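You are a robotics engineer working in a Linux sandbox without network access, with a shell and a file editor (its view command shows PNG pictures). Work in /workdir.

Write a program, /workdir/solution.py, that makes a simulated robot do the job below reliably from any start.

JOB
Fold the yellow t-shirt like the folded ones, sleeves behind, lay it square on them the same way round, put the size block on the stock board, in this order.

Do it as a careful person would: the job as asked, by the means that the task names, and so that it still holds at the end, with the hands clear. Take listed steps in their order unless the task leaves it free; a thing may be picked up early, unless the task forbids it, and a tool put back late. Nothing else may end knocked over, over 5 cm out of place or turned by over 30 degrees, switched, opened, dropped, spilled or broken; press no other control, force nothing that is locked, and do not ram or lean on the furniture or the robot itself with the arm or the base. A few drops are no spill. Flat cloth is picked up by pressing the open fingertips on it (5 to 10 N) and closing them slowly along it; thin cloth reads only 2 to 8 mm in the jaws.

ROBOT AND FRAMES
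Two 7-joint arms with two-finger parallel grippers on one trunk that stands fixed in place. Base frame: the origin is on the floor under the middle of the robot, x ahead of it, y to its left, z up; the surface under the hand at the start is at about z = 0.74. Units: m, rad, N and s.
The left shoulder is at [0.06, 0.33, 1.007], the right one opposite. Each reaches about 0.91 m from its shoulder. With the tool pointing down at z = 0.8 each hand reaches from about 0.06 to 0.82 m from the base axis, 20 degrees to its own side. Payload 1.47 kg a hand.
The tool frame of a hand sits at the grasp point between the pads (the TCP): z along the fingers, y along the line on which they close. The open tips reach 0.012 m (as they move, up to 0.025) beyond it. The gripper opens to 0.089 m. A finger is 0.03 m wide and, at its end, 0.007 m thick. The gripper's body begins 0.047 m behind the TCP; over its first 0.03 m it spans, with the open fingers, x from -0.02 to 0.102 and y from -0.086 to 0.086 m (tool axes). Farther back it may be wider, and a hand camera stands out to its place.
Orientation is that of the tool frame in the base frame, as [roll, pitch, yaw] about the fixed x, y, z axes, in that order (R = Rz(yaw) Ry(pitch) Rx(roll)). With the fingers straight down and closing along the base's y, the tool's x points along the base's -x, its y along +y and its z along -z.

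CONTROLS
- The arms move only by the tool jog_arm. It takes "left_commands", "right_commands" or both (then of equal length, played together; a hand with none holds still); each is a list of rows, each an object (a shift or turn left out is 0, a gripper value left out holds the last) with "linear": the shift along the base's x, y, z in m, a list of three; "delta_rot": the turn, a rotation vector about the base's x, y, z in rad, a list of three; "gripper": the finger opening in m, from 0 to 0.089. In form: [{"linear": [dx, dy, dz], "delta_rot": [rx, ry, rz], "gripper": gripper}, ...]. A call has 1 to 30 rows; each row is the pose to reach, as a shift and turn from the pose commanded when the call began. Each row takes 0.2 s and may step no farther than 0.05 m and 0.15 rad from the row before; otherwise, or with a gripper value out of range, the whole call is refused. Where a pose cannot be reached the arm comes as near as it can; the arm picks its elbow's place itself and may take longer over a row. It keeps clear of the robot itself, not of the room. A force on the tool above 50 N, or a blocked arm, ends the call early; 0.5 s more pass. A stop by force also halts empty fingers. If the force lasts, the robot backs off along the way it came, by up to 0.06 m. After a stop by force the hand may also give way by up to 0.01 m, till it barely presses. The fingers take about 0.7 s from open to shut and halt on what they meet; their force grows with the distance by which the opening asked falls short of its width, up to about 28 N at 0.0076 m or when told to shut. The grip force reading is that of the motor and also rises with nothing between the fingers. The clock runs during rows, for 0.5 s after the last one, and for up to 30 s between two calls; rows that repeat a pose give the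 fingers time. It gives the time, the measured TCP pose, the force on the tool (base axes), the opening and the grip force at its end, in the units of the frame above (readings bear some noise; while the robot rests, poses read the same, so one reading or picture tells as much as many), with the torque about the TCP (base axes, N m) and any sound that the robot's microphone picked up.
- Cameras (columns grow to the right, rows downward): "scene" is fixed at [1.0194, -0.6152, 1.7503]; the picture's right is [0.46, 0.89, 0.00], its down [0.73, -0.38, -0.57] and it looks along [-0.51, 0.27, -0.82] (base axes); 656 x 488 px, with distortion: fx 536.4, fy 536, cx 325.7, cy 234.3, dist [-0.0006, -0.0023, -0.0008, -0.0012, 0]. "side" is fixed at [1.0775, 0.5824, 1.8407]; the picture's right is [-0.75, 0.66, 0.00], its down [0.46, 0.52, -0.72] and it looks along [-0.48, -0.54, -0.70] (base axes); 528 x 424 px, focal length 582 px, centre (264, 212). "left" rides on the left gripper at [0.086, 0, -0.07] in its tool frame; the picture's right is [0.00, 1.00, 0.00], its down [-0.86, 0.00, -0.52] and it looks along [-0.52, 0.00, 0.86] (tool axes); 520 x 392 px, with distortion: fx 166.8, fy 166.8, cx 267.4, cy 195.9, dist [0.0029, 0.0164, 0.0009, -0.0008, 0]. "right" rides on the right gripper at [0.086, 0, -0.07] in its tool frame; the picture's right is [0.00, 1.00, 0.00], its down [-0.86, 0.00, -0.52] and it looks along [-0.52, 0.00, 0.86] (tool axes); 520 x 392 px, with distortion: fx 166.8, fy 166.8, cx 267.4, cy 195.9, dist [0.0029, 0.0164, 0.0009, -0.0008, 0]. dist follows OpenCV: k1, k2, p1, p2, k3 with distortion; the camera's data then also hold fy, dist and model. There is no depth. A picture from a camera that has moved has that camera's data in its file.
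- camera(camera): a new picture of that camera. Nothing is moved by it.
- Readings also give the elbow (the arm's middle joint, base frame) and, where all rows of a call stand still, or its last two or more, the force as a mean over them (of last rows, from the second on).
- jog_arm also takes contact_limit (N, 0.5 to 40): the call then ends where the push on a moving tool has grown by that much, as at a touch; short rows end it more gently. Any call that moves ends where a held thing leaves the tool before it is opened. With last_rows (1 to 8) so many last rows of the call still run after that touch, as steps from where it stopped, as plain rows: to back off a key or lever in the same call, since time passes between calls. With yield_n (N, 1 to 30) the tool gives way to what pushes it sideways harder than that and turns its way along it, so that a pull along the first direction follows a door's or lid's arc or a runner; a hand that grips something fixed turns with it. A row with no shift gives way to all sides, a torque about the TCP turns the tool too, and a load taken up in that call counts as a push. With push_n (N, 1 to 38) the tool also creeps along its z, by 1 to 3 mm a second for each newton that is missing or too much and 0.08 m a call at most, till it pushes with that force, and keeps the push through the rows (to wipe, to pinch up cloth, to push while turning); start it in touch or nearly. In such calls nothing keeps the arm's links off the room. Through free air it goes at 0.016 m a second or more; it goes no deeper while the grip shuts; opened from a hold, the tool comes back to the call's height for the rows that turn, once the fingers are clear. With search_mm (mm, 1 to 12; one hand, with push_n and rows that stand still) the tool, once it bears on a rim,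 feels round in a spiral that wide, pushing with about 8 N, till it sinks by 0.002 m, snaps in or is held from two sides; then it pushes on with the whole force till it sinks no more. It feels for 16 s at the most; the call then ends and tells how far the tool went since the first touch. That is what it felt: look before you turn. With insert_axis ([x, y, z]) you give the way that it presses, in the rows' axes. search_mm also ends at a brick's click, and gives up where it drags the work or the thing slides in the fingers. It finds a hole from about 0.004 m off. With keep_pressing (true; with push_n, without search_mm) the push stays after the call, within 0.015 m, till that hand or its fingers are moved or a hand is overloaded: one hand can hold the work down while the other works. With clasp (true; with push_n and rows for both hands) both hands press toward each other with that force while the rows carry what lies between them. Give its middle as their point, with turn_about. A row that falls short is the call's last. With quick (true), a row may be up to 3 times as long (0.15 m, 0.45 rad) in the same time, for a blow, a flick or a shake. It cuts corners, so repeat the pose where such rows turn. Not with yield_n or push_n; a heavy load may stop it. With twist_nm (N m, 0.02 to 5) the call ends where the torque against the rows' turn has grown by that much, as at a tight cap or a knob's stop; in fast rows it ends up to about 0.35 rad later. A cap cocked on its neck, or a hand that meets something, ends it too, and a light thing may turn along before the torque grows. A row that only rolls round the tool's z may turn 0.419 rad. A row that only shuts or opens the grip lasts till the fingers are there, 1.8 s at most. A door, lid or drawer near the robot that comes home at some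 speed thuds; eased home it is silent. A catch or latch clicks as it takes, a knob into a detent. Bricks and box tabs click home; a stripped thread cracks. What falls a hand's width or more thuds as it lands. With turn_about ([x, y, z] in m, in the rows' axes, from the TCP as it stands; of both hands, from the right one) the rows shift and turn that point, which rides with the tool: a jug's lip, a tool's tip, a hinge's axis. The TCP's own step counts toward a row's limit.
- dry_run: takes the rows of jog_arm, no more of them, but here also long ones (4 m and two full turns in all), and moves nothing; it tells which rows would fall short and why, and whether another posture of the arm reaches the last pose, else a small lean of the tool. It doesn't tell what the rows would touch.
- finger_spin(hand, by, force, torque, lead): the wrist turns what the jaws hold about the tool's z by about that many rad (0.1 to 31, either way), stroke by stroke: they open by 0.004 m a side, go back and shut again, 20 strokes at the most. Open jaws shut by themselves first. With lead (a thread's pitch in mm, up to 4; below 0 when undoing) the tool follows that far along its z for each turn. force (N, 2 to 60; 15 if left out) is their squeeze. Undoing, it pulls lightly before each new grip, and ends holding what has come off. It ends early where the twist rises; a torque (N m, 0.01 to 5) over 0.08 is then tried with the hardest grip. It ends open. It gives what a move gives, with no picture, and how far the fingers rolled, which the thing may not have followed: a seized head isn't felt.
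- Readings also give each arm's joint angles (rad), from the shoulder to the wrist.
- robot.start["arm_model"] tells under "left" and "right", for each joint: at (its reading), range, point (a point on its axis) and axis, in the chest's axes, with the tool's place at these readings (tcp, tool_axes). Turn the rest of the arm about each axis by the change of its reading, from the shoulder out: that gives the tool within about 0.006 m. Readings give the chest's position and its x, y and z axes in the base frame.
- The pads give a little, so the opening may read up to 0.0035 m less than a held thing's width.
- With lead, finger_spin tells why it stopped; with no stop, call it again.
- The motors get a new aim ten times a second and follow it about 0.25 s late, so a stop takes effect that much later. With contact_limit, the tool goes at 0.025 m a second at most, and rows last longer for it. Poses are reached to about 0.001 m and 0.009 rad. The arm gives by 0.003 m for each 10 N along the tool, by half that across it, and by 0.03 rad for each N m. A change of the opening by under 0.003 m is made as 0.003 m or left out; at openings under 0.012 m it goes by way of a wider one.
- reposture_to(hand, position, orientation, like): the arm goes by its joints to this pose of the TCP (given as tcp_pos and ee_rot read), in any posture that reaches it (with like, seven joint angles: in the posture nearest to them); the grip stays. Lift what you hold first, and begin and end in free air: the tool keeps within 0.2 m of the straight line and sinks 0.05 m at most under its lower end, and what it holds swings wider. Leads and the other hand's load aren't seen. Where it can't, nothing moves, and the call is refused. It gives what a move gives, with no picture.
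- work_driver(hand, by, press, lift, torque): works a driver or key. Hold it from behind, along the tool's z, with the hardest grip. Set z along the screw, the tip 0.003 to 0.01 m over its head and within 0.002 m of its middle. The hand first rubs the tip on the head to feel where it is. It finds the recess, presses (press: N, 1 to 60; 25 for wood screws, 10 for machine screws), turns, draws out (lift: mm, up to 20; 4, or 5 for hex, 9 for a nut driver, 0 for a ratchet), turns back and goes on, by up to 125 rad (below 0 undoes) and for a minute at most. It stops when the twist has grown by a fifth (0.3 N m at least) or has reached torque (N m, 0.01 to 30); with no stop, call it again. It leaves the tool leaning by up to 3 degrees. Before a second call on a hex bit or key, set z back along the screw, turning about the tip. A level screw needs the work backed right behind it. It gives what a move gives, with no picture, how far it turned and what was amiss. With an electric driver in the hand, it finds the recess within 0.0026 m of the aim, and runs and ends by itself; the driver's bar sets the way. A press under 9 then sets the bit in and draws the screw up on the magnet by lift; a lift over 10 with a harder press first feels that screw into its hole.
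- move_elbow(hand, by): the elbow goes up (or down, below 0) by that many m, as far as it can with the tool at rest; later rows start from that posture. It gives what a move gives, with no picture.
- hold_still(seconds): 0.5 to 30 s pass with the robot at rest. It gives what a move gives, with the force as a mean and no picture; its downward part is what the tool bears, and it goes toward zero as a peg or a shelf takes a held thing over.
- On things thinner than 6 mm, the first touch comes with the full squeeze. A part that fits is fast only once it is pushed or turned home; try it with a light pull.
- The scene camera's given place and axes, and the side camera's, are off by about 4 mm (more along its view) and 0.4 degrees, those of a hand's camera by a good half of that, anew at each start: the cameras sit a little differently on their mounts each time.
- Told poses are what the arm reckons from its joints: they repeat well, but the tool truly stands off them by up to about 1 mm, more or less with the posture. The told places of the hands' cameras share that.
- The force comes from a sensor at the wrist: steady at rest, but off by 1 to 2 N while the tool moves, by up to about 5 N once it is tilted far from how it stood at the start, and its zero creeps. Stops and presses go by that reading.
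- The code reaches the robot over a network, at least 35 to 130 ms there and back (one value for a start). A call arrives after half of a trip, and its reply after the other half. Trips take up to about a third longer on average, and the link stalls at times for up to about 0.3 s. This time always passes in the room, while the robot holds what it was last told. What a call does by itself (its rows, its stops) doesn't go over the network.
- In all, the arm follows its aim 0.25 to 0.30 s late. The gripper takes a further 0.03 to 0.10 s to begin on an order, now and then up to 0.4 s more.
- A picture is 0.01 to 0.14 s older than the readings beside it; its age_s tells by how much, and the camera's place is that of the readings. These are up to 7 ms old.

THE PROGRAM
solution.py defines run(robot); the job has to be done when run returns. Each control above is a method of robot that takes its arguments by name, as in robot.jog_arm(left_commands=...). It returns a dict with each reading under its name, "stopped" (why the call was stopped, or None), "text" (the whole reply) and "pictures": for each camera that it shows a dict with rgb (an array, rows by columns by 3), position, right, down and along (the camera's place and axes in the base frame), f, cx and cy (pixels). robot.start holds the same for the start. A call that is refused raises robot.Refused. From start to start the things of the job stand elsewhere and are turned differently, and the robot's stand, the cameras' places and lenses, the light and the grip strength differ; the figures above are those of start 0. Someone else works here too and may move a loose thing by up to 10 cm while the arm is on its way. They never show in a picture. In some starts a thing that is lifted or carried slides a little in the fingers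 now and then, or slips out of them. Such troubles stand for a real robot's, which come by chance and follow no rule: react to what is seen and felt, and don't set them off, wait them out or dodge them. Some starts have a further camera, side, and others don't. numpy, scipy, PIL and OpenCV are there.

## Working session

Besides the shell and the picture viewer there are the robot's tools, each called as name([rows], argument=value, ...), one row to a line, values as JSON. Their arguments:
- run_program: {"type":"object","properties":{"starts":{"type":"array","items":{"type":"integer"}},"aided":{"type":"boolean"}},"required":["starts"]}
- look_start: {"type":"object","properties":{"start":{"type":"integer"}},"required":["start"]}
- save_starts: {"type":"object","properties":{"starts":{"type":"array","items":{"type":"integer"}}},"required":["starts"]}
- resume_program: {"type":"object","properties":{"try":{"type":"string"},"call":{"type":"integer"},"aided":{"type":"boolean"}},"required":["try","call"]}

Start 0 reads:
clock: 0.0
left_tcp_pos: [0.3907, 0.0252, 1.0823]
left_ee_rot: [-3.141, 0.0, -3.142]
left_wrist_force: [0.0, 0.0, 0.0]
left_wrist_torque: [0.0, 0.0, 0.0]
left_width: 0.0888
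left_grasp_force: 0.1
left_joint angles: [0.593, -0.099, 0.141, 1.819, 0.014, 1.421, -2.409]
left_elbow: [0.075, 0.3108, 1.3042]
right_tcp_pos: [0.3419, -0.4285, 1.0184]
right_ee_rot: [-3.141, 0.0, -3.142]
right_wrist_force: [0.0, 0.0, 0.0]
right_wrist_torque: [0.0, 0.0, 0.0]
right_width: 0.0888
right_grasp_force: 0.0
right_joint angles: [-1.089, -0.764, 0.559, 2.428, 0.38, 1.41, 2.41]
right_elbow: [0.0061, -0.1659, 1.2492]
chest position: [-0.0001, -0.0001, 1.0072]
chest axes: [[1.0, 0.0, 0.0], [0.0, 1.0, 0.0], [0.0, 0.0, 1.0]]
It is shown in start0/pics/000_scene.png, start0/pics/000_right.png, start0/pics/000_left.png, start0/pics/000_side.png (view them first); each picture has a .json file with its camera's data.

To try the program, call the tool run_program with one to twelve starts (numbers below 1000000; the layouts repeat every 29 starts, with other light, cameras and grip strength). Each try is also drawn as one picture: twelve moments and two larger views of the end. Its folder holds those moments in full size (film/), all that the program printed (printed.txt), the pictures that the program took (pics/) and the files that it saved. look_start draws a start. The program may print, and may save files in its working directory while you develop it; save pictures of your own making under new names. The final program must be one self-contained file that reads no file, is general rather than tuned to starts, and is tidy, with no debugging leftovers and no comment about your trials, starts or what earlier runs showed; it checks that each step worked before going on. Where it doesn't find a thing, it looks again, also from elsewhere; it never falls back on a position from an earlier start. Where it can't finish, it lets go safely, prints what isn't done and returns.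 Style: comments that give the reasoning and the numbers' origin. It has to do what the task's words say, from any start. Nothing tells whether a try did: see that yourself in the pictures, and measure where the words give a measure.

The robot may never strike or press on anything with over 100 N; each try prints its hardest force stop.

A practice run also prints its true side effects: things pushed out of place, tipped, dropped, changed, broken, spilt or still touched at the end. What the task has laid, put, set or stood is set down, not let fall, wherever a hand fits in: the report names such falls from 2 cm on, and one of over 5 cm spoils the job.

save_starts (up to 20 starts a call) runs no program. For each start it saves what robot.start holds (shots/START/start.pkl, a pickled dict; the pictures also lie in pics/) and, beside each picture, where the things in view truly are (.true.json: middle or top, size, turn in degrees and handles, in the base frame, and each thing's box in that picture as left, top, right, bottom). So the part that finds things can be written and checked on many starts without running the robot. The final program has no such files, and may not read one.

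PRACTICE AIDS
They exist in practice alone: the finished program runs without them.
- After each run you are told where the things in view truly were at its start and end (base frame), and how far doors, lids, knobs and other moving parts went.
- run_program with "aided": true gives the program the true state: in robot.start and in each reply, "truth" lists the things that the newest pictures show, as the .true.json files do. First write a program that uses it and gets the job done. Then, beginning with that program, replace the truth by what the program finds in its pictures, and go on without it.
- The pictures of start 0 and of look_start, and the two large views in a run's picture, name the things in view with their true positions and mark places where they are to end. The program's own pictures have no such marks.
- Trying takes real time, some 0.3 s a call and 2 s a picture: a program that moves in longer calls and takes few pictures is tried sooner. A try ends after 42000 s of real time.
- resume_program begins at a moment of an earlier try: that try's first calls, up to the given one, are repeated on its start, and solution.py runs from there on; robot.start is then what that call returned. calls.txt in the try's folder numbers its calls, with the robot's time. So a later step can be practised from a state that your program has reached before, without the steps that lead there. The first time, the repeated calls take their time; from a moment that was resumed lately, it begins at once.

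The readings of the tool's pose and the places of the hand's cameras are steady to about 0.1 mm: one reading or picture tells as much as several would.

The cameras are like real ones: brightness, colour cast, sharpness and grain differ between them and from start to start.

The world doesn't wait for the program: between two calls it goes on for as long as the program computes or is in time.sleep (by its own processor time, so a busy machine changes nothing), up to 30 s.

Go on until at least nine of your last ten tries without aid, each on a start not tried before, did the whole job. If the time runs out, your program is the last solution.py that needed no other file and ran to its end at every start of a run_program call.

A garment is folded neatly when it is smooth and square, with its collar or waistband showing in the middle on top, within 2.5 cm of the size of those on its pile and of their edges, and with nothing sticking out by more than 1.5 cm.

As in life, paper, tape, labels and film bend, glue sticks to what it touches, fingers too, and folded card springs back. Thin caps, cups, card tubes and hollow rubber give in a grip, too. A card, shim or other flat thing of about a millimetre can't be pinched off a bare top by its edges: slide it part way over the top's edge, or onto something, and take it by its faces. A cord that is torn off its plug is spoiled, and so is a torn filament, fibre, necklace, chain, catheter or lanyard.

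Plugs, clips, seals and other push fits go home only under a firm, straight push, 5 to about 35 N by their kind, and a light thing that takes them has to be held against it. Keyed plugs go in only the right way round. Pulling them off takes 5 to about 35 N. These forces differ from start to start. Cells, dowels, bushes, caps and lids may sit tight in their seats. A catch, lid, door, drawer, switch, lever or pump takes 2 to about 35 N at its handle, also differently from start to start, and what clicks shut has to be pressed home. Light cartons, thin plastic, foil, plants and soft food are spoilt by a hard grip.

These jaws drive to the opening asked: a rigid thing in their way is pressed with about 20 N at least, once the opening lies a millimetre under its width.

```bash
cd /workdir; ls -laR . | head -50; for f in start0/pics/*.json; do echo $f; cat $f; echo; done; nproc; free -g; python3 -c "import numpy, scipy, cv2, PIL; print(numpy.__version__, scipy.__version__, cv2.__version__, PIL.__version__)"; pip list 2>/dev/null
```

```text
.:
total 16
drwxr-xr-x  4 agent agent 4096 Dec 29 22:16 .
drwxr-xr-x 22 root  root  4096 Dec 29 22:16 ..
drwxr-xr-x  2 agent agent 4096 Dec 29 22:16 pics
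drwxr-xr-x  3 agent agent 4096 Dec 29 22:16 start0

./pics:
total 8
drwxr-xr-x 2 agent agent 4096 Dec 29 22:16 .
drwxr-xr-x 4 agent agent 4096 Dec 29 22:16 ..

./start0:
total 12
drwxr-xr-x 3 agent agent 4096 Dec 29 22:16 .
drwxr-xr-x 4 agent agent 4096 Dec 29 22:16 ..
drwxr-xr-x 2 agent agent 4096 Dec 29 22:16 pics

./start0/pics:
total 1324
drwxr-xr-x 2 agent agent   4096 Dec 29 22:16 .
drwxr-xr-x 3 agent agent   4096 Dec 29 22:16 ..
-rw-r--r-- 1 agent agent    273 Jan  1  1970 000_left.json
-rw-r--r-- 1 agent agent 270172 Jan  1  1970 000_left.png
-rw-r--r-- 1 agent agent    273 Jan  1  1970 000_right.json
-rw-r--r-- 1 agent agent 255336 Jan  1  1970 000_right.png
-rw-r--r-- 1 agent agent    278 Jan  1  1970 000_scene.json
-rw-r--r-- 1 agent agent 437662 Jan  1  1970 000_scene.png
-rw-r--r-- 1 agent agent    198 Jan  1  1970 000_side.json
-rw-r--r-- 1 agent agent 363839 Jan  1  1970 000_side.png
start0/pics/000_left.json
{"position": [0.3048, 0.0257, 1.1522], "right": [-0.0008, 1.0, 0.0001], "down": [0.8567, 0.0006, 0.5158], "along": [0.5158, 0.0004, -0.8567], "f": 166.8, "cx": 267.4, "cy": 195.9, "fy": 166.8, "dist": [0.0029, 0.0164, 0.0009, -0.0008, 0], "model": "radial", "age_s": 0.036}
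start0/pics/000_right.json
{"position": [0.257, -0.4286, 1.0881], "right": [-0.0009, 1.0, 0.0001], "down": [0.8568, 0.0008, 0.5156], "along": [0.5156, 0.0005, -0.8568], "f": 166.8, "cx": 267.4, "cy": 195.9, "fy": 166.8, "dist": [0.0029, 0.0164, 0.0009, -0.0008, 0], "model": "radial", "age_s": 0.026}
start0/pics/000_scene.json
{"position": [1.0194, -0.6152, 1.7503], "right": [0.4637, 0.886, 0.0], "down": [0.7264, -0.3802, -0.5725], "along": [-0.5072, 0.2655, -0.8199], "f": 536.4, "cx": 325.7, "cy": 234.3, "fy": 536.0, "dist": [-0.0006, -0.0023, -0.0008, -0.0012, 0], "model": "radial", "age_s": 0.034}
start0/pics/000_side.json
{"position": [1.0775, 0.5824, 1.8407], "right": [-0.7485, 0.6632, 0.0], "down": [0.4621, 0.5215, -0.7173], "along": [-0.4757, -0.5369, -0.6967], "f": 582.5, "cx": 264.0, "cy": 212.0, "age_s": 0.016}
2
               total        used        free      shared  buff/cache   available
Mem:               3           0           3           0           0           3
Swap:              0           0           0
2.3.5 1.16.1 4.12.0 12.3.0
```

View /workdir/start0/pics/000_scene.png

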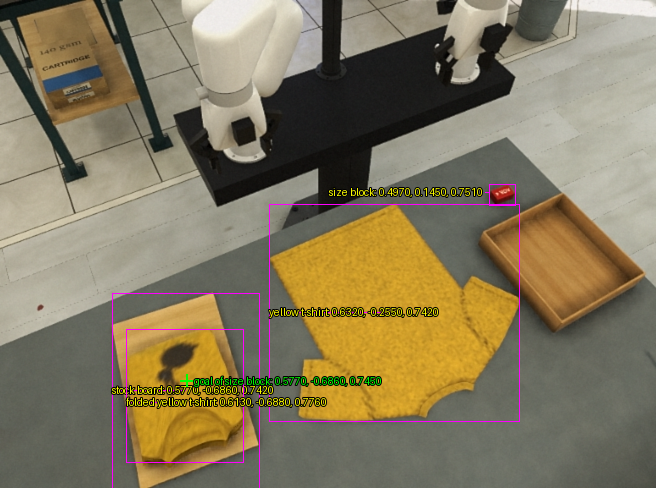

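View /workdir/start0/pics/000_side.png

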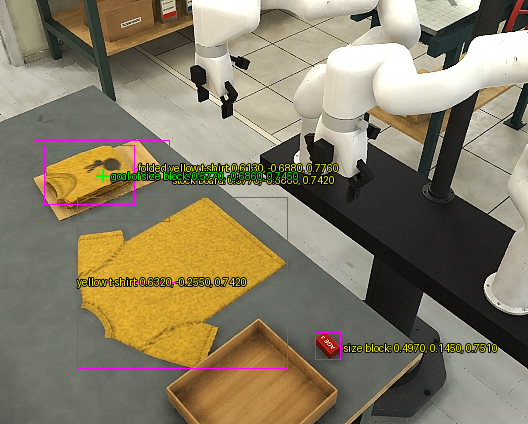

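View /workdir/start0/pics/000_left.png

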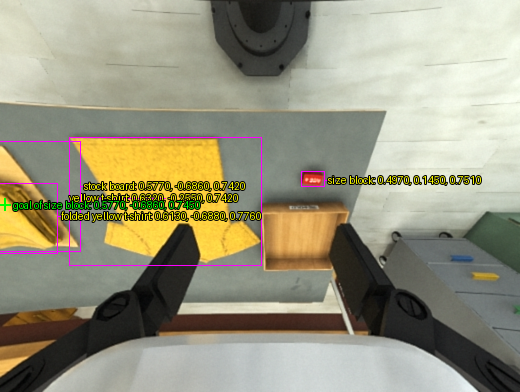

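View /workdir/start0/pics/000_right.png

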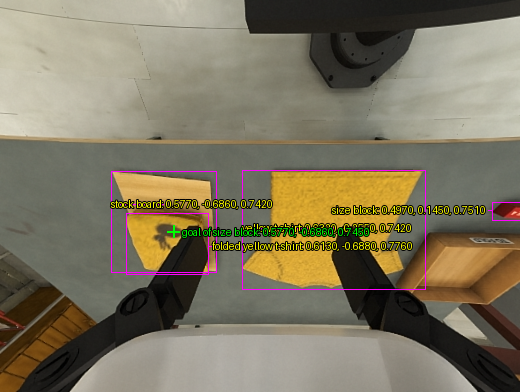

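save_starts(starts=[0,1,2,3,4,5,6,7,8,9,10,11,12,13,14,15,16,17,18,19])

```text
shots/0: start.pkl, pics/000_scene.true.json, pics/000_right.true.json, pics/000_left.true.json, pics/000_side.true.json
shots/1: start.pkl, pics/000_scene.true.json, pics/000_right.true.json, pics/000_left.true.json, pics/000_side.true.json
shots/2: start.pkl, pics/000_scene.true.json, pics/000_right.true.json, pics/000_left.true.json, pics/000_side.true.json
shots/3: start.pkl, pics/000_scene.true.json, pics/000_right.true.json, pics/000_left.true.json, pics/000_side.true.json
shots/4: start.pkl, pics/000_scene.true.json, pics/000_right.true.json, pics/000_left.true.json, pics/000_side.true.json
shots/5: start.pkl, pics/000_scene.true.json, pics/000_right.true.json, pics/000_left.true.json, pics/000_side.true.json
shots/6: start.pkl, pics/000_scene.true.json, pics/000_right.true.json, pics/000_left.true.json, pics/000_side.true.json
shots/7: start.pkl, pics/000_scene.true.json, pics/000_right.true.json, pics/000_left.true.json, pics/000_side.true.json
shots/8: start.pkl, pics/000_scene.true.json, pics/000_right.true.json, pics/000_left.true.json, pics/000_side.true.json
shots/9: start.pkl, pics/000_scene.true.json, pics/000_right.true.json, pics/000_left.true.json, pics/000_side.true.json
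shots/10: start.pkl, pics/000_scene.true.json, pics/000_right.true.json, pics/000_left.true.json, pics/000_side.true.json
shots/11: start.pkl, pics/000_scene.true.json, pics/000_right.true.json, pics/000_left.true.json, pics/000_side.true.json
shots/12: start.pkl, pics/000_scene.true.json, pics/000_right.true.json, pics/000_left.true.json, pics/000_side.true.json
shots/13: start.pkl, pics/000_scene.true.json, pics/000_right.true.json, pics/000_left.true.json, pics/000_side.true.json
shots/14: start.pkl, pics/000_scene.true.json, pics/000_right.true.json, pics/000_left.true.json, pics/000_side.true.json
shots/15: start.pkl, pics/000_scene.true.json, pics/000_right.true.json, pics/000_left.true.json, pics/000_side.true.json
shots/16: start.pkl, pics/000_scene.true.json, pics/000_right.true.json, pics/000_left.true.json, pics/000_side.true.json
shots/17: start.pkl, pics/000_scene.true.json, pics/000_right.true.json, pics/000_left.true.json, pics/000_side.true.json
shots/18: start.pkl, pics/000_scene.true.json, pics/000_right.true.json, pics/000_left.true.json, pics/000_side.true.json
shots/19: start.pkl, pics/000_scene.true.json, pics/000_right.true.json, pics/000_left.true.json, pics/000_side.true.json
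```

```bash
cd /workdir; ls shots/0 shots/0/pics; cat shots/0/pics/000_scene.true.json; echo; python3 -c "
import pickle
d=pickle.load(open('shots/0/start.pkl','rb'))
for k,v in d.items():
    if k=='pictures':
        for c,p in v.items(): print(c,{kk:(vv.shape if kk=='rgb' else vv) for kk,vv in p.items()})
    else: print(k,repr(v))
"
```

```text
shots/0:
pics
start.pkl

shots/0/pics:
000_left.json
000_left.png
000_left.true.json
000_right.json
000_right.png
000_right.true.json
000_scene.json
000_scene.png
000_scene.true.json
000_side.json
000_side.png
000_side.true.json
{"time_s": 0.0, "things": [{"name": "yellow t-shirt", "centre": [0.632, -0.255, 0.742], "corners": [[0.745, -0.002, 0.743], [0.399, -0.09, 0.742], [0.401, -0.423, 0.742], [0.748, -0.507, 0.742]], "top_z": 0.748, "own_corners": [[0.401, -0.423, 0.742], [0.399, -0.09, 0.742], [0.745, -0.002, 0.743], [0.748, -0.507, 0.742]], "lies_open": 1.0, "neck": [0.834, -0.254, 0.742], "box": [269, 204, 519, 421]}, {"name": "size block", "centre": [0.497, 0.145, 0.751], "size": [0.05, 0.03, 0.022], "yaw": -95.0, "tilt": 0, "foot_top_z": [0.74, 0.762], "box": [489, 184, 515, 205]}, {"name": "stock board", "top": [0.577, -0.686, 0.745], "size": [0.2, 0.32], "yaw": -97.0}, {"name": "stock board", "centre": [0.577, -0.686, 0.742], "size": [0.21, 0.33, 0.005], "yaw": -97.0, "tilt": 0, "foot_top_z": [0.74, 0.745], "box": [112, 293, 259, 491]}, {"name": "folded yellow t-shirt", "centre": [0.613, -0.688, 0.776], "size": [0.189, 0.229, 0.021], "yaw": -96.0, "tilt": 0, "foot_top_z": [0.766, 0.787], "box": [126, 329, 243, 462]}]}
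stopped None
text 'clock: 0.0\nleft_tcp_pos: [0.3907, 0.0252, 1.0823]\nleft_ee_rot: [-3.141, 0.0, -3.142]\nleft_wrist_force: [0.0, 0.0, 0.0]\nleft_wrist_torque: [0.0, 0.0, 0.0]\nleft_width: 0.0888\nleft_grasp_force: 0.1\nleft_joint angles: [0.593, -0.099, 0.141, 1.819, 0.014, 1.421, -2.409]\nleft_elbow: [0.075, 0.3108, 1.3042]\nright_tcp_pos: [0.3419, -0.4285, 1.0184]\nright_ee_rot: [-3.141, 0.0, -3.142]\nright_wrist_force: [0.0, 0.0, 0.0]\nright_wrist_torque: [0.0, 0.0, 0.0]\nright_width: 0.0888\nright_grasp_force: 0.0\nright_joint angles: [-1.089, -0.764, 0.559, 2.428, 0.38, 1.41, 2.41]\nright_elbow: [0.0061, -0.1659, 1.2492]\nchest position: [-0.0001, -0.0001, 1.0072]\nchest axes: [[1.0, 0.0, 0.0], [0.0, 1.0, 0.0], [0.0, 0.0, 1.0]]'
clock 0.0
left_tcp_pos [0.3907, 0.0252, 1.0823]
left_ee_rot [-3.141, 0.0, -3.142]
left_wrist_force [0.0, 0.0, 0.0]
left_wrist_torque [0.0, 0.0, 0.0]
left_width 0.0888
left_grasp_force 0.1
left_joint angles [0.593, -0.099, 0.141, 1.819, 0.014, 1.421, -2.409]
left_elbow [0.075, 0.3108, 1.3042]
right_tcp_pos [0.3419, -0.4285, 1.0184]
right_ee_rot [-3.141, 0.0, -3.142]
right_wrist_force [0.0, 0.0, 0.0]
right_wrist_torque [0.0, 0.0, 0.0]
right_width 0.0888
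right_grasp_force 0.0
right_joint angles [-1.089, -0.764, 0.559, 2.428, 0.38, 1.41, 2.41]
right_elbow [0.0061, -0.1659, 1.2492]
chest position [-0.0001, -0.0001, 1.0072]
chest axes [[1.0, 0.0, 0.0], [0.0, 1.0, 0.0], [0.0, 0.0, 1.0]]
scene {'position': array([ 1.0194, -0.6152,  1.7503]), 'right': array([0.4637, 0.886 , 0.    ]), 'down': array([ 0.7264, -0.3802, -0.5725]), 'along': array([-0.5072,  0.2655, -0.8199]), 'f': 536.4, 'cx': 325.7, 'cy': 234.3, 'fy': 536.0, 'dist': array([-0.0006, -0.0023, -0.0008, -0.0012,  0.    ]), 'model': 'radial', 'age_s': 0.034, 'rgb': (488, 656, 3)}
right {'position': array([ 0.257 , -0.4286,  1.0881]), 'right': array([-9.e-04,  1.e+00,  1.e-04]), 'down': array([8.568e-01, 8.000e-04, 5.156e-01]), 'along': array([ 5.156e-01,  5.000e-04, -8.568e-01]), 'f': 166.8, 'cx': 267.4, 'cy': 195.9, 'fy': 166.8, 'dist': array([ 0.0029,  0.0164,  0.0009, -0.0008,  0.    ]), 'model': 'radial', 'age_s': 0.026, 'rgb': (392, 520, 3)}
left {'position': array([0.3048, 0.0257, 1.1522]), 'right': array([-8.e-04,  1.e+00,  1.e-04]), 'down': array([8.567e-01, 6.000e-04, 5.158e-01]), 'along': array([ 5.158e-01,  4.000e-04, -8.567e-01]), 'f': 166.8, 'cx': 267.4, 'cy': 195.9, 'fy': 166.8, 'dist': array([ 0.0029,  0.0164,  0.0009, -0.0008,  0.    ]), 'model': 'radial', 'age_s': 0.036, 'rgb': (392, 520, 3)}
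side {'position': array([1.0775, 0.5824, 1.8407]), 'right': array([-0.7485,  0.6632,  0.    ]), 'down': array([ 0.4621,  0.5215, -0.7173]), 'along': array([-0.4757, -0.5369, -0.6967]), 'f': 582.5, 'cx': 264.0, 'cy': 212.0, 'age_s': 0.016, 'rgb': (424, 528, 3)}
arm_model {'left': {'at': [0.59324, -0.09948, 0.14224, 1.81951, 0.01431, 1.42052, -2.40855], 'range': [[-3.05433, 3.05433], [-2.02458, 2.05949], [-3.05433, 3.05433], [-0.05236, 3.15905], [-3.05433, 3.05433], [-1.65806, 3.10669], [-3.05433, 3.05433]], 'point': [[0.06, 0.33, 0.0], [0.06, 0.33, 0.0], [0.0359, 0.3463, 0.2916], [0.0746, 0.3112, 0.2967], [0.3342, 0.0761, 0.3221], [0.3342, 0.0761, 0.3221], [0.3907, 0.0253, 0.2251]], 'axis': [[0.0, 0.0, -1.0], [0.5591, 0.8291, 0.0], [0.0823, -0.0555, -0.9951], [0.6704, 0.7419, 0.0141], [-0.735, 0.6613, 0.1497], [0.6688, 0.7434, 0.0], [0.0, 0.0, 1.0]], 'slides': [False, False, False, False, False, False, False], 'tcp': [0.3907, 0.0253, 0.0753], 'tool_axes': [[-1.0, -0.0003, 0.0], [-0.0003, 1.0, 0.0], [0.0, 0.0, -1.0]]}, 'right': {'at': [-1.08961, -0.76428, 0.55798, 2.42705, 0.38031, 1.40953, 2.411], 'range': [[-3.05433, 3.05433], [-2.02458, 2.05949], [-3.05433, 3.05433], [-0.05236, 3.15905], [-3.05433, 3.05433], [-1.65806, 3.10669], [-3.05433, 3.05433]], 'point': [[0.06, -0.33, 0.0], [0.06, -0.33, 0.0], [-0.0339, -0.1503, 0.2115], [0.0057, -0.1659, 0.2423], [0.2853, -0.3777, 0.2583], [0.2853, -0.3777, 0.2583], [0.3419, -0.4284, 0.1613]], 'axis': [[0.0, 0.0, 1.0], [0.8864, 0.4629, 0.0], [-0.3203, 0.6134, 0.7219], [0.575, 0.7315, -0.3664], [0.7353, -0.6585, -0.1606], [0.6671, 0.745, -0.0001], [-0.0001, 0.0, -1.0]], 'slides': [False, False, False, False, False, False, False], 'tcp': [0.3419, -0.4284, 0.0115], 'tool_axes': [[-1.0, -0.0003, 0.0001], [-0.0003, 1.0, 0.0], [-0.0001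, 0.0, -1.0]]}}
```

save_starts(starts=[20,21,22,23,24,25,26,27,28])

```text
shots/20: start.pkl, pics/000_scene.true.json, pics/000_right.true.json, pics/000_left.true.json, pics/000_side.true.json
shots/21: start.pkl, pics/000_scene.true.json, pics/000_right.true.json, pics/000_left.true.json, pics/000_side.true.json
shots/22: start.pkl, pics/000_scene.true.json, pics/000_right.true.json, pics/000_left.true.json, pics/000_side.true.json
shots/23: start.pkl, pics/000_scene.true.json, pics/000_right.true.json, pics/000_left.true.json, pics/000_side.true.json
shots/24: start.pkl, pics/000_scene.true.json, pics/000_right.true.json, pics/000_left.true.json, pics/000_side.true.json
shots/25: start.pkl, pics/000_scene.true.json, pics/000_right.true.json, pics/000_left.true.json, pics/000_side.true.json
shots/26: start.pkl, pics/000_scene.true.json, pics/000_right.true.json, pics/000_left.true.json, pics/000_side.true.json
shots/27: start.pkl, pics/000_scene.true.json, pics/000_right.true.json, pics/000_left.true.json, pics/000_side.true.json
shots/28: start.pkl, pics/000_scene.true.json, pics/000_right.true.json, pics/000_left.true.json, pics/000_side.true.json
```

```bash
cd /workdir; mkdir -p dev; cat > dev/mont.py <<'E'
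import sys,glob,os
from PIL import Image, ImageDraw
def mont(files,out,cols,scale=1.0,labels=None):
    ims=[Image.open(f).convert('RGB') if isinstance(f,str) else f for f in files]
    ims=[i.resize((int(i.width*scale),int(i.height*scale)),Image.LANCZOS) for i in ims]
    w=max(i.width for i in ims);h=max(i.height for i in ims)
    rows=(len(ims)+cols-1)//cols
    M=Image.new('RGB',(w*cols,h*rows))
    for k,i in enumerate(ims):
        if labels: ImageDraw.Draw(i).text((3,3),str(labels[k]),fill=(255,0,255))
        M.paste(i,((k%cols)*w,(k//cols)*h))
    M.save(out)
E
python3 -c "
import sys; sys.path.insert(0,'dev')
from mont import mont
mont([f'shots/{i}/pics/000_scene.png' for i in range(0,9)],'dev/m0.png',3,0.9,list(range(0,9)))
mont([f'shots/{i}/pics/000_scene.png' for i in range(9,18)],'dev/m1.png',3,0.9,list(range(9,18)))
"
for i in $(seq 0 19); do echo $i $(ls shots/$i/pics/*.png | wc -l); python3 -c "
import json
for t in json.load(open('shots/$i/pics/000_scene.true.json'))['things']:
    t.pop('box',None); t.pop('corners',None); print('  ',t)
"; done
```

```text
0 4
   {'name': 'yellow t-shirt', 'centre': [0.632, -0.255, 0.742], 'top_z': 0.748, 'own_corners': [[0.401, -0.423, 0.742], [0.399, -0.09, 0.742], [0.745, -0.002, 0.743], [0.748, -0.507, 0.742]], 'lies_open': 1.0, 'neck': [0.834, -0.254, 0.742]}
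   {'name': 'size block', 'centre': [0.497, 0.145, 0.751], 'size': [0.05, 0.03, 0.022], 'yaw': -95.0, 'tilt': 0, 'foot_top_z': [0.74, 0.762]}
   {'name': 'stock board', 'top': [0.577, -0.686, 0.745], 'size': [0.2, 0.32], 'yaw': -97.0}
   {'name': 'stock board', 'centre': [0.577, -0.686, 0.742], 'size': [0.21, 0.33, 0.005], 'yaw': -97.0, 'tilt': 0, 'foot_top_z': [0.74, 0.745]}
   {'name': 'folded yellow t-shirt', 'centre': [0.613, -0.688, 0.776], 'size': [0.189, 0.229, 0.021], 'yaw': -96.0, 'tilt': 0, 'foot_top_z': [0.766, 0.787]}
1 4
   {'name': 'yellow t-shirt', 'centre': [0.669, -0.206, 0.742], 'top_z': 0.748, 'own_corners': [[0.866, 0.001, 0.742], [0.928, -0.326, 0.742], [0.604, -0.476, 0.743], [0.509, 0.02, 0.742]], 'lies_open': 1.0, 'neck': [0.47, -0.244, 0.742]}
   {'name': 'size block', 'centre': [0.554, 0.147, 0.751], 'size': [0.05, 0.03, 0.022], 'yaw': -57.0, 'tilt': 0, 'foot_top_z': [0.74, 0.762]}
   {'name': 'stock board', 'top': [0.626, -0.653, 0.745], 'size': [0.2, 0.32], 'yaw': -78.0}
2 4
   {'name': 'yellow t-shirt', 'centre': [0.669, -0.155, 0.742], 'top_z': 0.748, 'own_corners': [[0.896, 0.018, 0.742], [0.905, -0.315, 0.742], [0.561, -0.411, 0.743], [0.547, 0.094, 0.742]], 'lies_open': 1.0, 'neck': [0.467, -0.161, 0.742]}
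   {'name': 'size block', 'centre': [0.533, 0.214, 0.751], 'size': [0.05, 0.03, 0.022], 'yaw': -72.0, 'tilt': 0, 'foot_top_z': [0.74, 0.762]}
   {'name': 'stock board', 'top': [0.63, -0.565, 0.745], 'size': [0.2, 0.32], 'yaw': -90.0}
   {'name': 'folded yellow t-shirt', 'centre': [0.666, -0.563, 0.776], 'size': [0.189, 0.229, 0.021], 'yaw': -89.0, 'tilt': 0, 'foot_top_z': [0.766, 0.787]}
   {'name': 'stock board', 'centre': [0.63, -0.565, 0.742], 'size': [0.21, 0.33, 0.005], 'yaw': -90.0, 'tilt': 0, 'foot_top_z': [0.74, 0.745]}
   {'name': 'folded yellow t-shirt', 'centre': [0.673, -0.568, 0.755], 'size': [0.189, 0.229, 0.021], 'yaw': -91.0, 'tilt': 0, 'foot_top_z': [0.743, 0.767]}
3 4
   {'name': 'yellow t-shirt', 'centre': [0.632, -0.255, 0.742], 'top_z': 0.748, 'own_corners': [[0.397, -0.418, 0.742], [0.403, -0.085, 0.742], [0.751, -0.005, 0.743], [0.743, -0.509, 0.742]], 'lies_open': 1.0, 'neck': [0.834, -0.258, 0.742]}
   {'name': 'size block', 'centre': [0.517, 0.131, 0.751], 'size': [0.05, 0.03, 0.022], 'yaw': -114.0, 'tilt': 0, 'foot_top_z': [0.74, 0.762]}
   {'name': 'stock board', 'top': [0.58, -0.665, 0.745], 'size': [0.2, 0.32], 'yaw': -90.0}
   {'name': 'folded yellow t-shirt', 'centre': [0.616, -0.663, 0.776], 'size': [0.189, 0.229, 0.021], 'yaw': -89.0, 'tilt': 0, 'foot_top_z': [0.766, 0.787]}
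   {'name': 'stock board', 'centre': [0.58, -0.665, 0.742], 'size': [0.21, 0.33, 0.005], 'yaw': -90.0, 'tilt': 0, 'foot_top_z': [0.74, 0.745]}
   {'name': 'folded yellow t-shirt', 'centre': [0.623, -0.668, 0.755], 'size': [0.189, 0.229, 0.021], 'yaw': -91.0, 'tilt': 0, 'foot_top_z': [0.743, 0.767]}
   {'name': 'plywood shirt bin', 'centre': [0.752, 0.141, 0.765], 'size': [0.236, 0.25, 0.05], 'yaw': -97.0, 'tilt': 0, 'foot_top_z': [0.74, 0.79]}
4 4
   {'name': 'yellow t-shirt', 'centre': [0.619, -0.256, 0.742], 'top_z': 0.748, 'own_corners': [[0.829, -0.062, 0.742], [0.869, -0.393, 0.742], [0.536, -0.52, 0.743], [0.475, -0.019, 0.742]], 'lies_open': 1.0, 'neck': [0.418, -0.28, 0.742]}
   {'name': 'size block', 'centre': [0.49, 0.128, 0.751], 'size': [0.05, 0.03, 0.022], 'yaw': -97.0, 'tilt': 0, 'foot_top_z': [0.74, 0.762]}
   {'name': 'stock board', 'top': [0.578, -0.7, 0.745], 'size': [0.2, 0.32], 'yaw': -96.0}
5 4
   {'name': 'yellow t-shirt', 'centre': [0.682, -0.255, 0.742], 'top_z': 0.748, 'own_corners': [[0.444, -0.414, 0.742], [0.456, -0.081, 0.742], [0.805, -0.007, 0.743], [0.788, -0.512, 0.742]], 'lies_open': 1.0, 'neck': [0.884, -0.262, 0.742]}
   {'name': 'size block', 'centre': [0.545, 0.134, 0.751], 'size': [0.05, 0.03, 0.022], 'yaw': -92.0, 'tilt': 0, 'foot_top_z': [0.74, 0.762]}
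   {'name': 'stock board', 'top': [0.629, -0.693, 0.745], 'size': [0.2, 0.32], 'yaw': -84.0}
   {'name': 'plywood shirt bin', 'centre': [0.805, 0.14, 0.765], 'size': [0.236, 0.25, 0.05], 'yaw': -87.0, 'tilt': 0, 'foot_top_z': [0.74, 0.79]}
   {'name': 'folded yellow t-shirt', 'centre': [0.664, -0.687, 0.776], 'size': [0.189, 0.229, 0.021], 'yaw': -83.0, 'tilt': 0, 'foot_top_z': [0.766, 0.787]}
   {'name': 'stock board', 'centre': [0.629, -0.693, 0.742], 'size': [0.21, 0.33, 0.005], 'yaw': -84.0, 'tilt': 0, 'foot_top_z': [0.74, 0.745]}
   {'name': 'folded yellow t-shirt', 'centre': [0.674, -0.686, 0.755], 'size': [0.189, 0.229, 0.021], 'yaw': -84.0, 'tilt': 0, 'foot_top_z': [0.743, 0.767]}
6 4
   {'name': 'yellow t-shirt', 'centre': [0.682, -0.204, 0.742], 'top_z': 0.748, 'own_corners': [[0.465, -0.39, 0.742], [0.437, -0.058, 0.742], [0.775, 0.057, 0.743], [0.818, -0.446, 0.742]], 'lies_open': 1.0, 'neck': [0.884, -0.187, 0.742]}
   {'name': 'size block', 'centre': [0.561, 0.154, 0.751], 'size': [0.05, 0.03, 0.022], 'yaw': -84.0, 'tilt': 0, 'foot_top_z': [0.74, 0.762]}
   {'name': 'stock board', 'top': [0.63, -0.645, 0.745], 'size': [0.2, 0.32], 'yaw': -77.0}
   {'name': 'plywood shirt bin', 'centre': [0.796, 0.195, 0.765], 'size': [0.236, 0.25, 0.05], 'yaw': -86.0, 'tilt': 0, 'foot_top_z': [0.74, 0.79]}
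7 4
   {'name': 'yellow t-shirt', 'centre': [0.632, -0.255, 0.742], 'top_z': 0.748, 'own_corners': [[0.39, -0.407, 0.742], [0.411, -0.074, 0.742], [0.763, -0.011, 0.743], [0.73, -0.515, 0.742]], 'lies_open': 1.0, 'neck': [0.834, -0.268, 0.742]}
   {'name': 'size block', 'centre': [0.482, 0.118, 0.751], 'size': [0.05, 0.03, 0.022], 'yaw': -103.0, 'tilt': 0, 'foot_top_z': [0.74, 0.762]}
   {'name': 'stock board', 'top': [0.58, -0.665, 0.745], 'size': [0.2, 0.32], 'yaw': -90.0}
   {'name': 'folded yellow t-shirt', 'centre': [0.616, -0.663, 0.776], 'size': [0.189, 0.229, 0.021], 'yaw': -89.0, 'tilt': 0, 'foot_top_z': [0.766, 0.787]}
   {'name': 'stock board', 'centre': [0.58, -0.665, 0.742], 'size': [0.21, 0.33, 0.005], 'yaw': -90.0, 'tilt': 0, 'foot_top_z': [0.74, 0.745]}
   {'name': 'folded yellow t-shirt', 'centre': [0.623, -0.668, 0.755], 'size': [0.189, 0.229, 0.021], 'yaw': -91.0, 'tilt': 0, 'foot_top_z': [0.743, 0.767]}
   {'name': 'plywood shirt bin', 'centre': [0.755, 0.131, 0.765], 'size': [0.236, 0.25, 0.05], 'yaw': -91.0, 'tilt': 0, 'foot_top_z': [0.74, 0.79]}
8 4
   {'name': 'yellow t-shirt', 'centre': [0.632, -0.256, 0.742], 'top_z': 0.748, 'own_corners': [[0.384, -0.397, 0.742], [0.419, -0.066, 0.742], [0.772, -0.017, 0.743], [0.72, -0.519, 0.742]], 'lies_open': 1.0, 'neck': [0.833, -0.277, 0.742]}
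   {'name': 'size block', 'centre': [0.521, 0.153, 0.751], 'size': [0.05, 0.03, 0.022], 'yaw': -118.0, 'tilt': 0, 'foot_top_z': [0.74, 0.762]}
   {'name': 'stock board', 'top': [0.58, -0.665, 0.745], 'size': [0.2, 0.32], 'yaw': -90.0}
   {'name': 'plywood shirt bin', 'centre': [0.711, 0.14, 0.765], 'size': [0.236, 0.25, 0.05], 'yaw': -87.0, 'tilt': 0, 'foot_top_z': [0.74, 0.79]}
   {'name': 'folded yellow t-shirt', 'centre': [0.616, -0.663, 0.776], 'size': [0.189, 0.229, 0.021], 'yaw': -89.0, 'tilt': 0, 'foot_top_z': [0.766, 0.787]}
   {'name': 'stock board', 'centre': [0.58, -0.665, 0.742], 'size': [0.21, 0.33, 0.005], 'yaw': -90.0, 'tilt': 0, 'foot_top_z': [0.74, 0.745]}
   {'name': 'folded yellow t-shirt', 'centre': [0.623, -0.668, 0.755], 'size': [0.189, 0.229, 0.021], 'yaw': -91.0, 'tilt': 0, 'foot_top_z': [0.743, 0.767]}
9 4
   {'name': 'yellow t-shirt', 'centre': [0.619, -0.256, 0.742], 'top_z': 0.748, 'own_corners': [[0.816, -0.049, 0.742], [0.878, -0.376, 0.742], [0.554, -0.526, 0.743], [0.459, -0.03, 0.742]], 'lies_open': 1.0, 'neck': [0.42, -0.294, 0.742]}
   {'name': 'size block', 'centre': [0.525, 0.109, 0.751], 'size': [0.05, 0.03, 0.022], 'yaw': -110.0, 'tilt': 0, 'foot_top_z': [0.74, 0.762]}
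   {'name': 'stock board', 'top': [0.58, -0.681, 0.745], 'size': [0.2, 0.32], 'yaw': -94.0}
   {'name': 'folded yellow t-shirt', 'centre': [0.616, -0.682, 0.776], 'size': [0.189, 0.229, 0.021], 'yaw': -93.0, 'tilt': 0, 'foot_top_z': [0.766, 0.787]}
   {'name': 'stock board', 'centre': [0.58, -0.681, 0.742], 'size': [0.21, 0.33, 0.005], 'yaw': -94.0, 'tilt': 0, 'foot_top_z': [0.74, 0.745]}
   {'name': 'folded yellow t-shirt', 'centre': [0.623, -0.689, 0.755], 'size': [0.189, 0.229, 0.021], 'yaw': -95.0, 'tilt': 0, 'foot_top_z': [0.743, 0.767]}
   {'name': 'plywood shirt bin', 'centre': [0.756, 0.102, 0.765], 'size': [0.236, 0.25, 0.05], 'yaw': -92.0, 'tilt': 0, 'foot_top_z': [0.74, 0.79]}
10 4
   {'name': 'yellow t-shirt', 'centre': [0.582, -0.354, 0.742], 'top_z': 0.748, 'own_corners': [[0.382, -0.558, 0.742], [0.325, -0.23, 0.742], [0.652, -0.086, 0.743], [0.738, -0.583, 0.742]], 'lies_open': 1.0, 'neck': [0.781, -0.319, 0.742]}
   {'name': 'size block', 'centre': [0.441, 0.012, 0.751], 'size': [0.05, 0.03, 0.022], 'yaw': -83.0, 'tilt': 0, 'foot_top_z': [0.74, 0.762]}
   {'name': 'stock board', 'top': [0.526, -0.807, 0.745], 'size': [0.2, 0.32], 'yaw': -84.0}
   {'name': 'plywood shirt bin', 'centre': [0.708, 0.049, 0.765], 'size': [0.236, 0.25, 0.05], 'yaw': -88.0, 'tilt': 0, 'foot_top_z': [0.74, 0.79]}
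   {'name': 'folded yellow t-shirt', 'centre': [0.561, -0.801, 0.776], 'size': [0.189, 0.229, 0.021], 'yaw': -83.0, 'tilt': 0, 'foot_top_z': [0.766, 0.787]}
   {'name': 'folded yellow t-shirt', 'centre': [0.571, -0.8, 0.755], 'size': [0.189, 0.229, 0.021], 'yaw': -84.0, 'tilt': 0, 'foot_top_z': [0.743, 0.767]}
   {'name': 'stock board', 'centre': [0.526, -0.807, 0.742], 'size': [0.21, 0.33, 0.005], 'yaw': -84.0, 'tilt': 0, 'foot_top_z': [0.74, 0.745]}
11 4
   {'name': 'yellow t-shirt', 'centre': [0.619, -0.254, 0.742], 'top_z': 0.748, 'own_corners': [[0.87, -0.117, 0.742], [0.829, -0.448, 0.742], [0.475, -0.491, 0.743], [0.536, 0.01, 0.742]], 'lies_open': 1.0, 'neck': [0.418, -0.23, 0.742]}
   {'name': 'size block', 'centre': [0.513, 0.14, 0.751], 'size': [0.05, 0.03, 0.022], 'yaw': -96.0, 'tilt': 0, 'foot_top_z': [0.74, 0.762]}
   {'name': 'stock board', 'top': [0.578, -0.681, 0.745], 'size': [0.2, 0.32], 'yaw': -91.0}
   {'name': 'folded yellow t-shirt', 'centre': [0.613, -0.68, 0.776], 'size': [0.189, 0.229, 0.021], 'yaw': -90.0, 'tilt': 0, 'foot_top_z': [0.766, 0.787]}
   {'name': 'stock board', 'centre': [0.578, -0.681, 0.742], 'size': [0.21, 0.33, 0.005], 'yaw': -91.0, 'tilt': 0, 'foot_top_z': [0.74, 0.745]}
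   {'name': 'folded yellow t-shirt', 'centre': [0.621, -0.685, 0.755], 'size': [0.189, 0.229, 0.021], 'yaw': -92.0, 'tilt': 0, 'foot_top_z': [0.743, 0.767]}
12 4
   {'name': 'yellow t-shirt', 'centre': [0.669, -0.256, 0.742], 'top_z': 0.748, 'own_corners': [[0.877, -0.061, 0.742], [0.921, -0.391, 0.742], [0.588, -0.521, 0.743], [0.523, -0.02, 0.742]], 'lies_open': 1.0, 'neck': [0.468, -0.282, 0.742]}
   {'name': 'size block', 'centre': [0.526, 0.132, 0.751], 'size': [0.05, 0.03, 0.022], 'yaw': -96.0, 'tilt': 0, 'foot_top_z': [0.74, 0.762]}
   {'name': 'stock board', 'top': [0.63, -0.665, 0.745], 'size': [0.2, 0.32], 'yaw': -90.0}
   {'name': 'plywood shirt bin', 'centre': [0.773, 0.104, 0.765], 'size': [0.236, 0.25, 0.05], 'yaw': -76.0, 'tilt': 0, 'foot_top_z': [0.74, 0.79]}
13 4
   {'name': 'yellow t-shirt', 'centre': [0.619, -0.255, 0.742], 'top_z': 0.748, 'own_corners': [[0.845, -0.081, 0.742], [0.857, -0.413, 0.742], [0.513, -0.512, 0.743], [0.495, -0.007, 0.742]], 'lies_open': 1.0, 'neck': [0.417, -0.262, 0.742]}
   {'name': 'size block', 'centre': [0.512, 0.136, 0.751], 'size': [0.05, 0.03, 0.022], 'yaw': -95.0, 'tilt': 0, 'foot_top_z': [0.74, 0.762]}
   {'name': 'stock board', 'top': [0.58, -0.665, 0.745], 'size': [0.2, 0.32], 'yaw': -90.0}
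   {'name': 'folded yellow t-shirt', 'centre': [0.616, -0.663, 0.776], 'size': [0.189, 0.229, 0.021], 'yaw': -89.0, 'tilt': 0, 'foot_top_z': [0.766, 0.787]}
   {'name': 'stock board', 'centre': [0.58, -0.665, 0.742], 'size': [0.21, 0.33, 0.005], 'yaw': -90.0, 'tilt': 0, 'foot_top_z': [0.74, 0.745]}
   {'name': 'folded yellow t-shirt', 'centre': [0.623, -0.668, 0.755], 'size': [0.189, 0.229, 0.021], 'yaw': -91.0, 'tilt': 0, 'foot_top_z': [0.743, 0.767]}
   {'name': 'plywood shirt bin', 'centre': [0.753, 0.104, 0.765], 'size': [0.236, 0.25, 0.05], 'yaw': -95.0, 'tilt': 0, 'foot_top_z': [0.74, 0.79]}
14 4
   {'name': 'yellow t-shirt', 'centre': [0.632, -0.254, 0.742], 'top_z': 0.748, 'own_corners': [[0.431, -0.457, 0.742], [0.375, -0.129, 0.742], [0.702, 0.014, 0.743], [0.788, -0.483, 0.742]], 'lies_open': 1.0, 'neck': [0.831, -0.22, 0.742]}
   {'name': 'size block', 'centre': [0.489, 0.122, 0.751], 'size': [0.05, 0.03, 0.022], 'yaw': -112.0, 'tilt': 0, 'foot_top_z': [0.74, 0.762]}
   {'name': 'stock board', 'top': [0.578, -0.662, 0.745], 'size': [0.2, 0.32], 'yaw': -88.0}
   {'name': 'plywood shirt bin', 'centre': [0.73, 0.155, 0.765], 'size': [0.236, 0.25, 0.05], 'yaw': -90.0, 'tilt': 0, 'foot_top_z': [0.74, 0.79]}
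   {'name': 'folded yellow t-shirt', 'centre': [0.613, -0.659, 0.776], 'size': [0.189, 0.229, 0.021], 'yaw': -88.0, 'tilt': 0, 'foot_top_z': [0.766, 0.787]}
   {'name': 'stock board', 'centre': [0.578, -0.662, 0.742], 'size': [0.21, 0.33, 0.005], 'yaw': -88.0, 'tilt': 0, 'foot_top_z': [0.74, 0.745]}
   {'name': 'folded yellow t-shirt', 'centre': [0.623, -0.662, 0.755], 'size': [0.189, 0.229, 0.021], 'yaw': -89.0, 'tilt': 0, 'foot_top_z': [0.743, 0.767]}
15 4
   {'name': 'yellow t-shirt', 'centre': [0.582, -0.354, 0.742], 'top_z': 0.748, 'own_corners': [[0.389, -0.564, 0.742], [0.321, -0.238, 0.742], [0.643, -0.083, 0.743], [0.746, -0.578, 0.742]], 'lies_open': 1.0, 'neck': [0.78, -0.313, 0.742]}
   {'name': 'size block', 'centre': [0.433, 0.05, 0.751], 'size': [0.05, 0.03, 0.022], 'yaw': -86.0, 'tilt': 0, 'foot_top_z': [0.74, 0.762]}
   {'name': 'stock board', 'top': [0.526, -0.784, 0.745], 'size': [0.2, 0.32], 'yaw': -85.0}
   {'name': 'plywood shirt bin', 'centre': [0.68, 0.055, 0.765], 'size': [0.236, 0.25, 0.05], 'yaw': -90.0, 'tilt': 0, 'foot_top_z': [0.74, 0.79]}
   {'name': 'folded yellow t-shirt', 'centre': [0.562, -0.779, 0.776], 'size': [0.189, 0.229, 0.021], 'yaw': -85.0, 'tilt': 0, 'foot_top_z': [0.766, 0.787]}
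   {'name': 'stock board', 'centre': [0.526, -0.784, 0.742], 'size': [0.21, 0.33, 0.005], 'yaw': -85.0, 'tilt': 0, 'foot_top_z': [0.74, 0.745]}
   {'name': 'folded yellow t-shirt', 'centre': [0.572, -0.779, 0.755], 'size': [0.189, 0.229, 0.021], 'yaw': -86.0, 'tilt': 0, 'foot_top_z': [0.743, 0.767]}
16 4
   {'name': 'yellow t-shirt', 'centre': [0.619, -0.255, 0.742], 'top_z': 0.748, 'own_corners': [[0.85, -0.087, 0.742], [0.852, -0.42, 0.742], [0.507, -0.508, 0.743], [0.502, -0.004, 0.742]], 'lies_open': 1.0, 'neck': [0.417, -0.257, 0.742]}
   {'name': 'size block', 'centre': [0.522, 0.151, 0.751], 'size': [0.05, 0.03, 0.022], 'yaw': -89.0, 'tilt': 0, 'foot_top_z': [0.74, 0.762]}
   {'name': 'stock board', 'top': [0.578, -0.71, 0.745], 'size': [0.2, 0.32], 'yaw': -75.0}
   {'name': 'folded yellow t-shirt', 'centre': [0.612, -0.699, 0.776], 'size': [0.189, 0.229, 0.021], 'yaw': -74.0, 'tilt': 0, 'foot_top_z': [0.766, 0.787]}
   {'name': 'plywood shirt bin', 'centre': [0.786, 0.137, 0.765], 'size': [0.236, 0.25, 0.05], 'yaw': -98.0, 'tilt': 0, 'foot_top_z': [0.74, 0.79]}
   {'name': 'folded yellow t-shirt', 'centre': [0.621, -0.697, 0.755], 'size': [0.189, 0.229, 0.021], 'yaw': -76.0, 'tilt': 0, 'foot_top_z': [0.743, 0.767]}
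   {'name': 'stock board', 'centre': [0.578, -0.71, 0.742], 'size': [0.21, 0.33, 0.005], 'yaw': -75.0, 'tilt': 0, 'foot_top_z': [0.74, 0.745]}
17 4
   {'name': 'yellow t-shirt', 'centre': [0.619, -0.306, 0.742], 'top_z': 0.748, 'own_corners': [[0.823, -0.106, 0.742], [0.874, -0.435, 0.742], [0.545, -0.573, 0.743], [0.467, -0.074, 0.742]], 'lies_open': 1.0, 'neck': [0.419, -0.337, 0.742]}
   {'name': 'size block', 'centre': [0.503, 0.111, 0.751], 'size': [0.05, 0.03, 0.022], 'yaw': -61.0, 'tilt': 0, 'foot_top_z': [0.74, 0.762]}
   {'name': 'stock board', 'top': [0.58, -0.715, 0.745], 'size': [0.2, 0.32], 'yaw': -90.0}
   {'name': 'folded yellow t-shirt', 'centre': [0.616, -0.713, 0.776], 'size': [0.189, 0.229, 0.021], 'yaw': -89.0, 'tilt': 0, 'foot_top_z': [0.766, 0.787]}
   {'name': 'stock board', 'centre': [0.58, -0.715, 0.742], 'size': [0.21, 0.33, 0.005], 'yaw': -90.0, 'tilt': 0, 'foot_top_z': [0.74, 0.745]}
   {'name': 'folded yellow t-shirt', 'centre': [0.623, -0.718, 0.755], 'size': [0.189, 0.229, 0.021], 'yaw': -91.0, 'tilt': 0, 'foot_top_z': [0.743, 0.767]}
18 4
   {'name': 'yellow t-shirt', 'centre': [0.632, -0.255, 0.742], 'top_z': 0.748, 'own_corners': [[0.394, -0.412, 0.742], [0.407, -0.08, 0.742], [0.756, -0.008, 0.743], [0.737, -0.512, 0.742]], 'lies_open': 1.0, 'neck': [0.834, -0.263, 0.742]}
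   {'name': 'size block', 'centre': [0.479, 0.115, 0.751], 'size': [0.05, 0.03, 0.022], 'yaw': -87.0, 'tilt': 0, 'foot_top_z': [0.74, 0.762]}
   {'name': 'stock board', 'top': [0.58, -0.697, 0.745], 'size': [0.2, 0.32], 'yaw': -92.0}
19 4
   {'name': 'yellow t-shirt', 'centre': [0.619, -0.255, 0.742], 'top_z': 0.748, 'own_corners': [[0.859, -0.1, 0.742], [0.843, -0.432, 0.742], [0.492, -0.501, 0.743], [0.517, 0.003, 0.742]], 'lies_open': 1.0, 'neck': [0.417, -0.245, 0.742]}
   {'name': 'size block', 'centre': [0.49, 0.164, 0.751], 'size': [0.05, 0.03, 0.022], 'yaw': -60.0, 'tilt': 0, 'foot_top_z': [0.74, 0.762]}
   {'name': 'stock board', 'top': [0.58, -0.665, 0.745], 'size': [0.2, 0.32], 'yaw': -90.0}
   {'name': 'folded yellow t-shirt', 'centre': [0.616, -0.663, 0.776], 'size': [0.189, 0.229, 0.021], 'yaw': -89.0, 'tilt': 0, 'foot_top_z': [0.766, 0.787]}
   {'name': 'stock board', 'centre': [0.58, -0.665, 0.742], 'size': [0.21, 0.33, 0.005], 'yaw': -90.0, 'tilt': 0, 'foot_top_z': [0.74, 0.745]}
   {'name': 'folded yellow t-shirt', 'centre': [0.623, -0.668, 0.755], 'size': [0.189, 0.229, 0.021], 'yaw': -91.0, 'tilt': 0, 'foot_top_z': [0.743, 0.767]}
```

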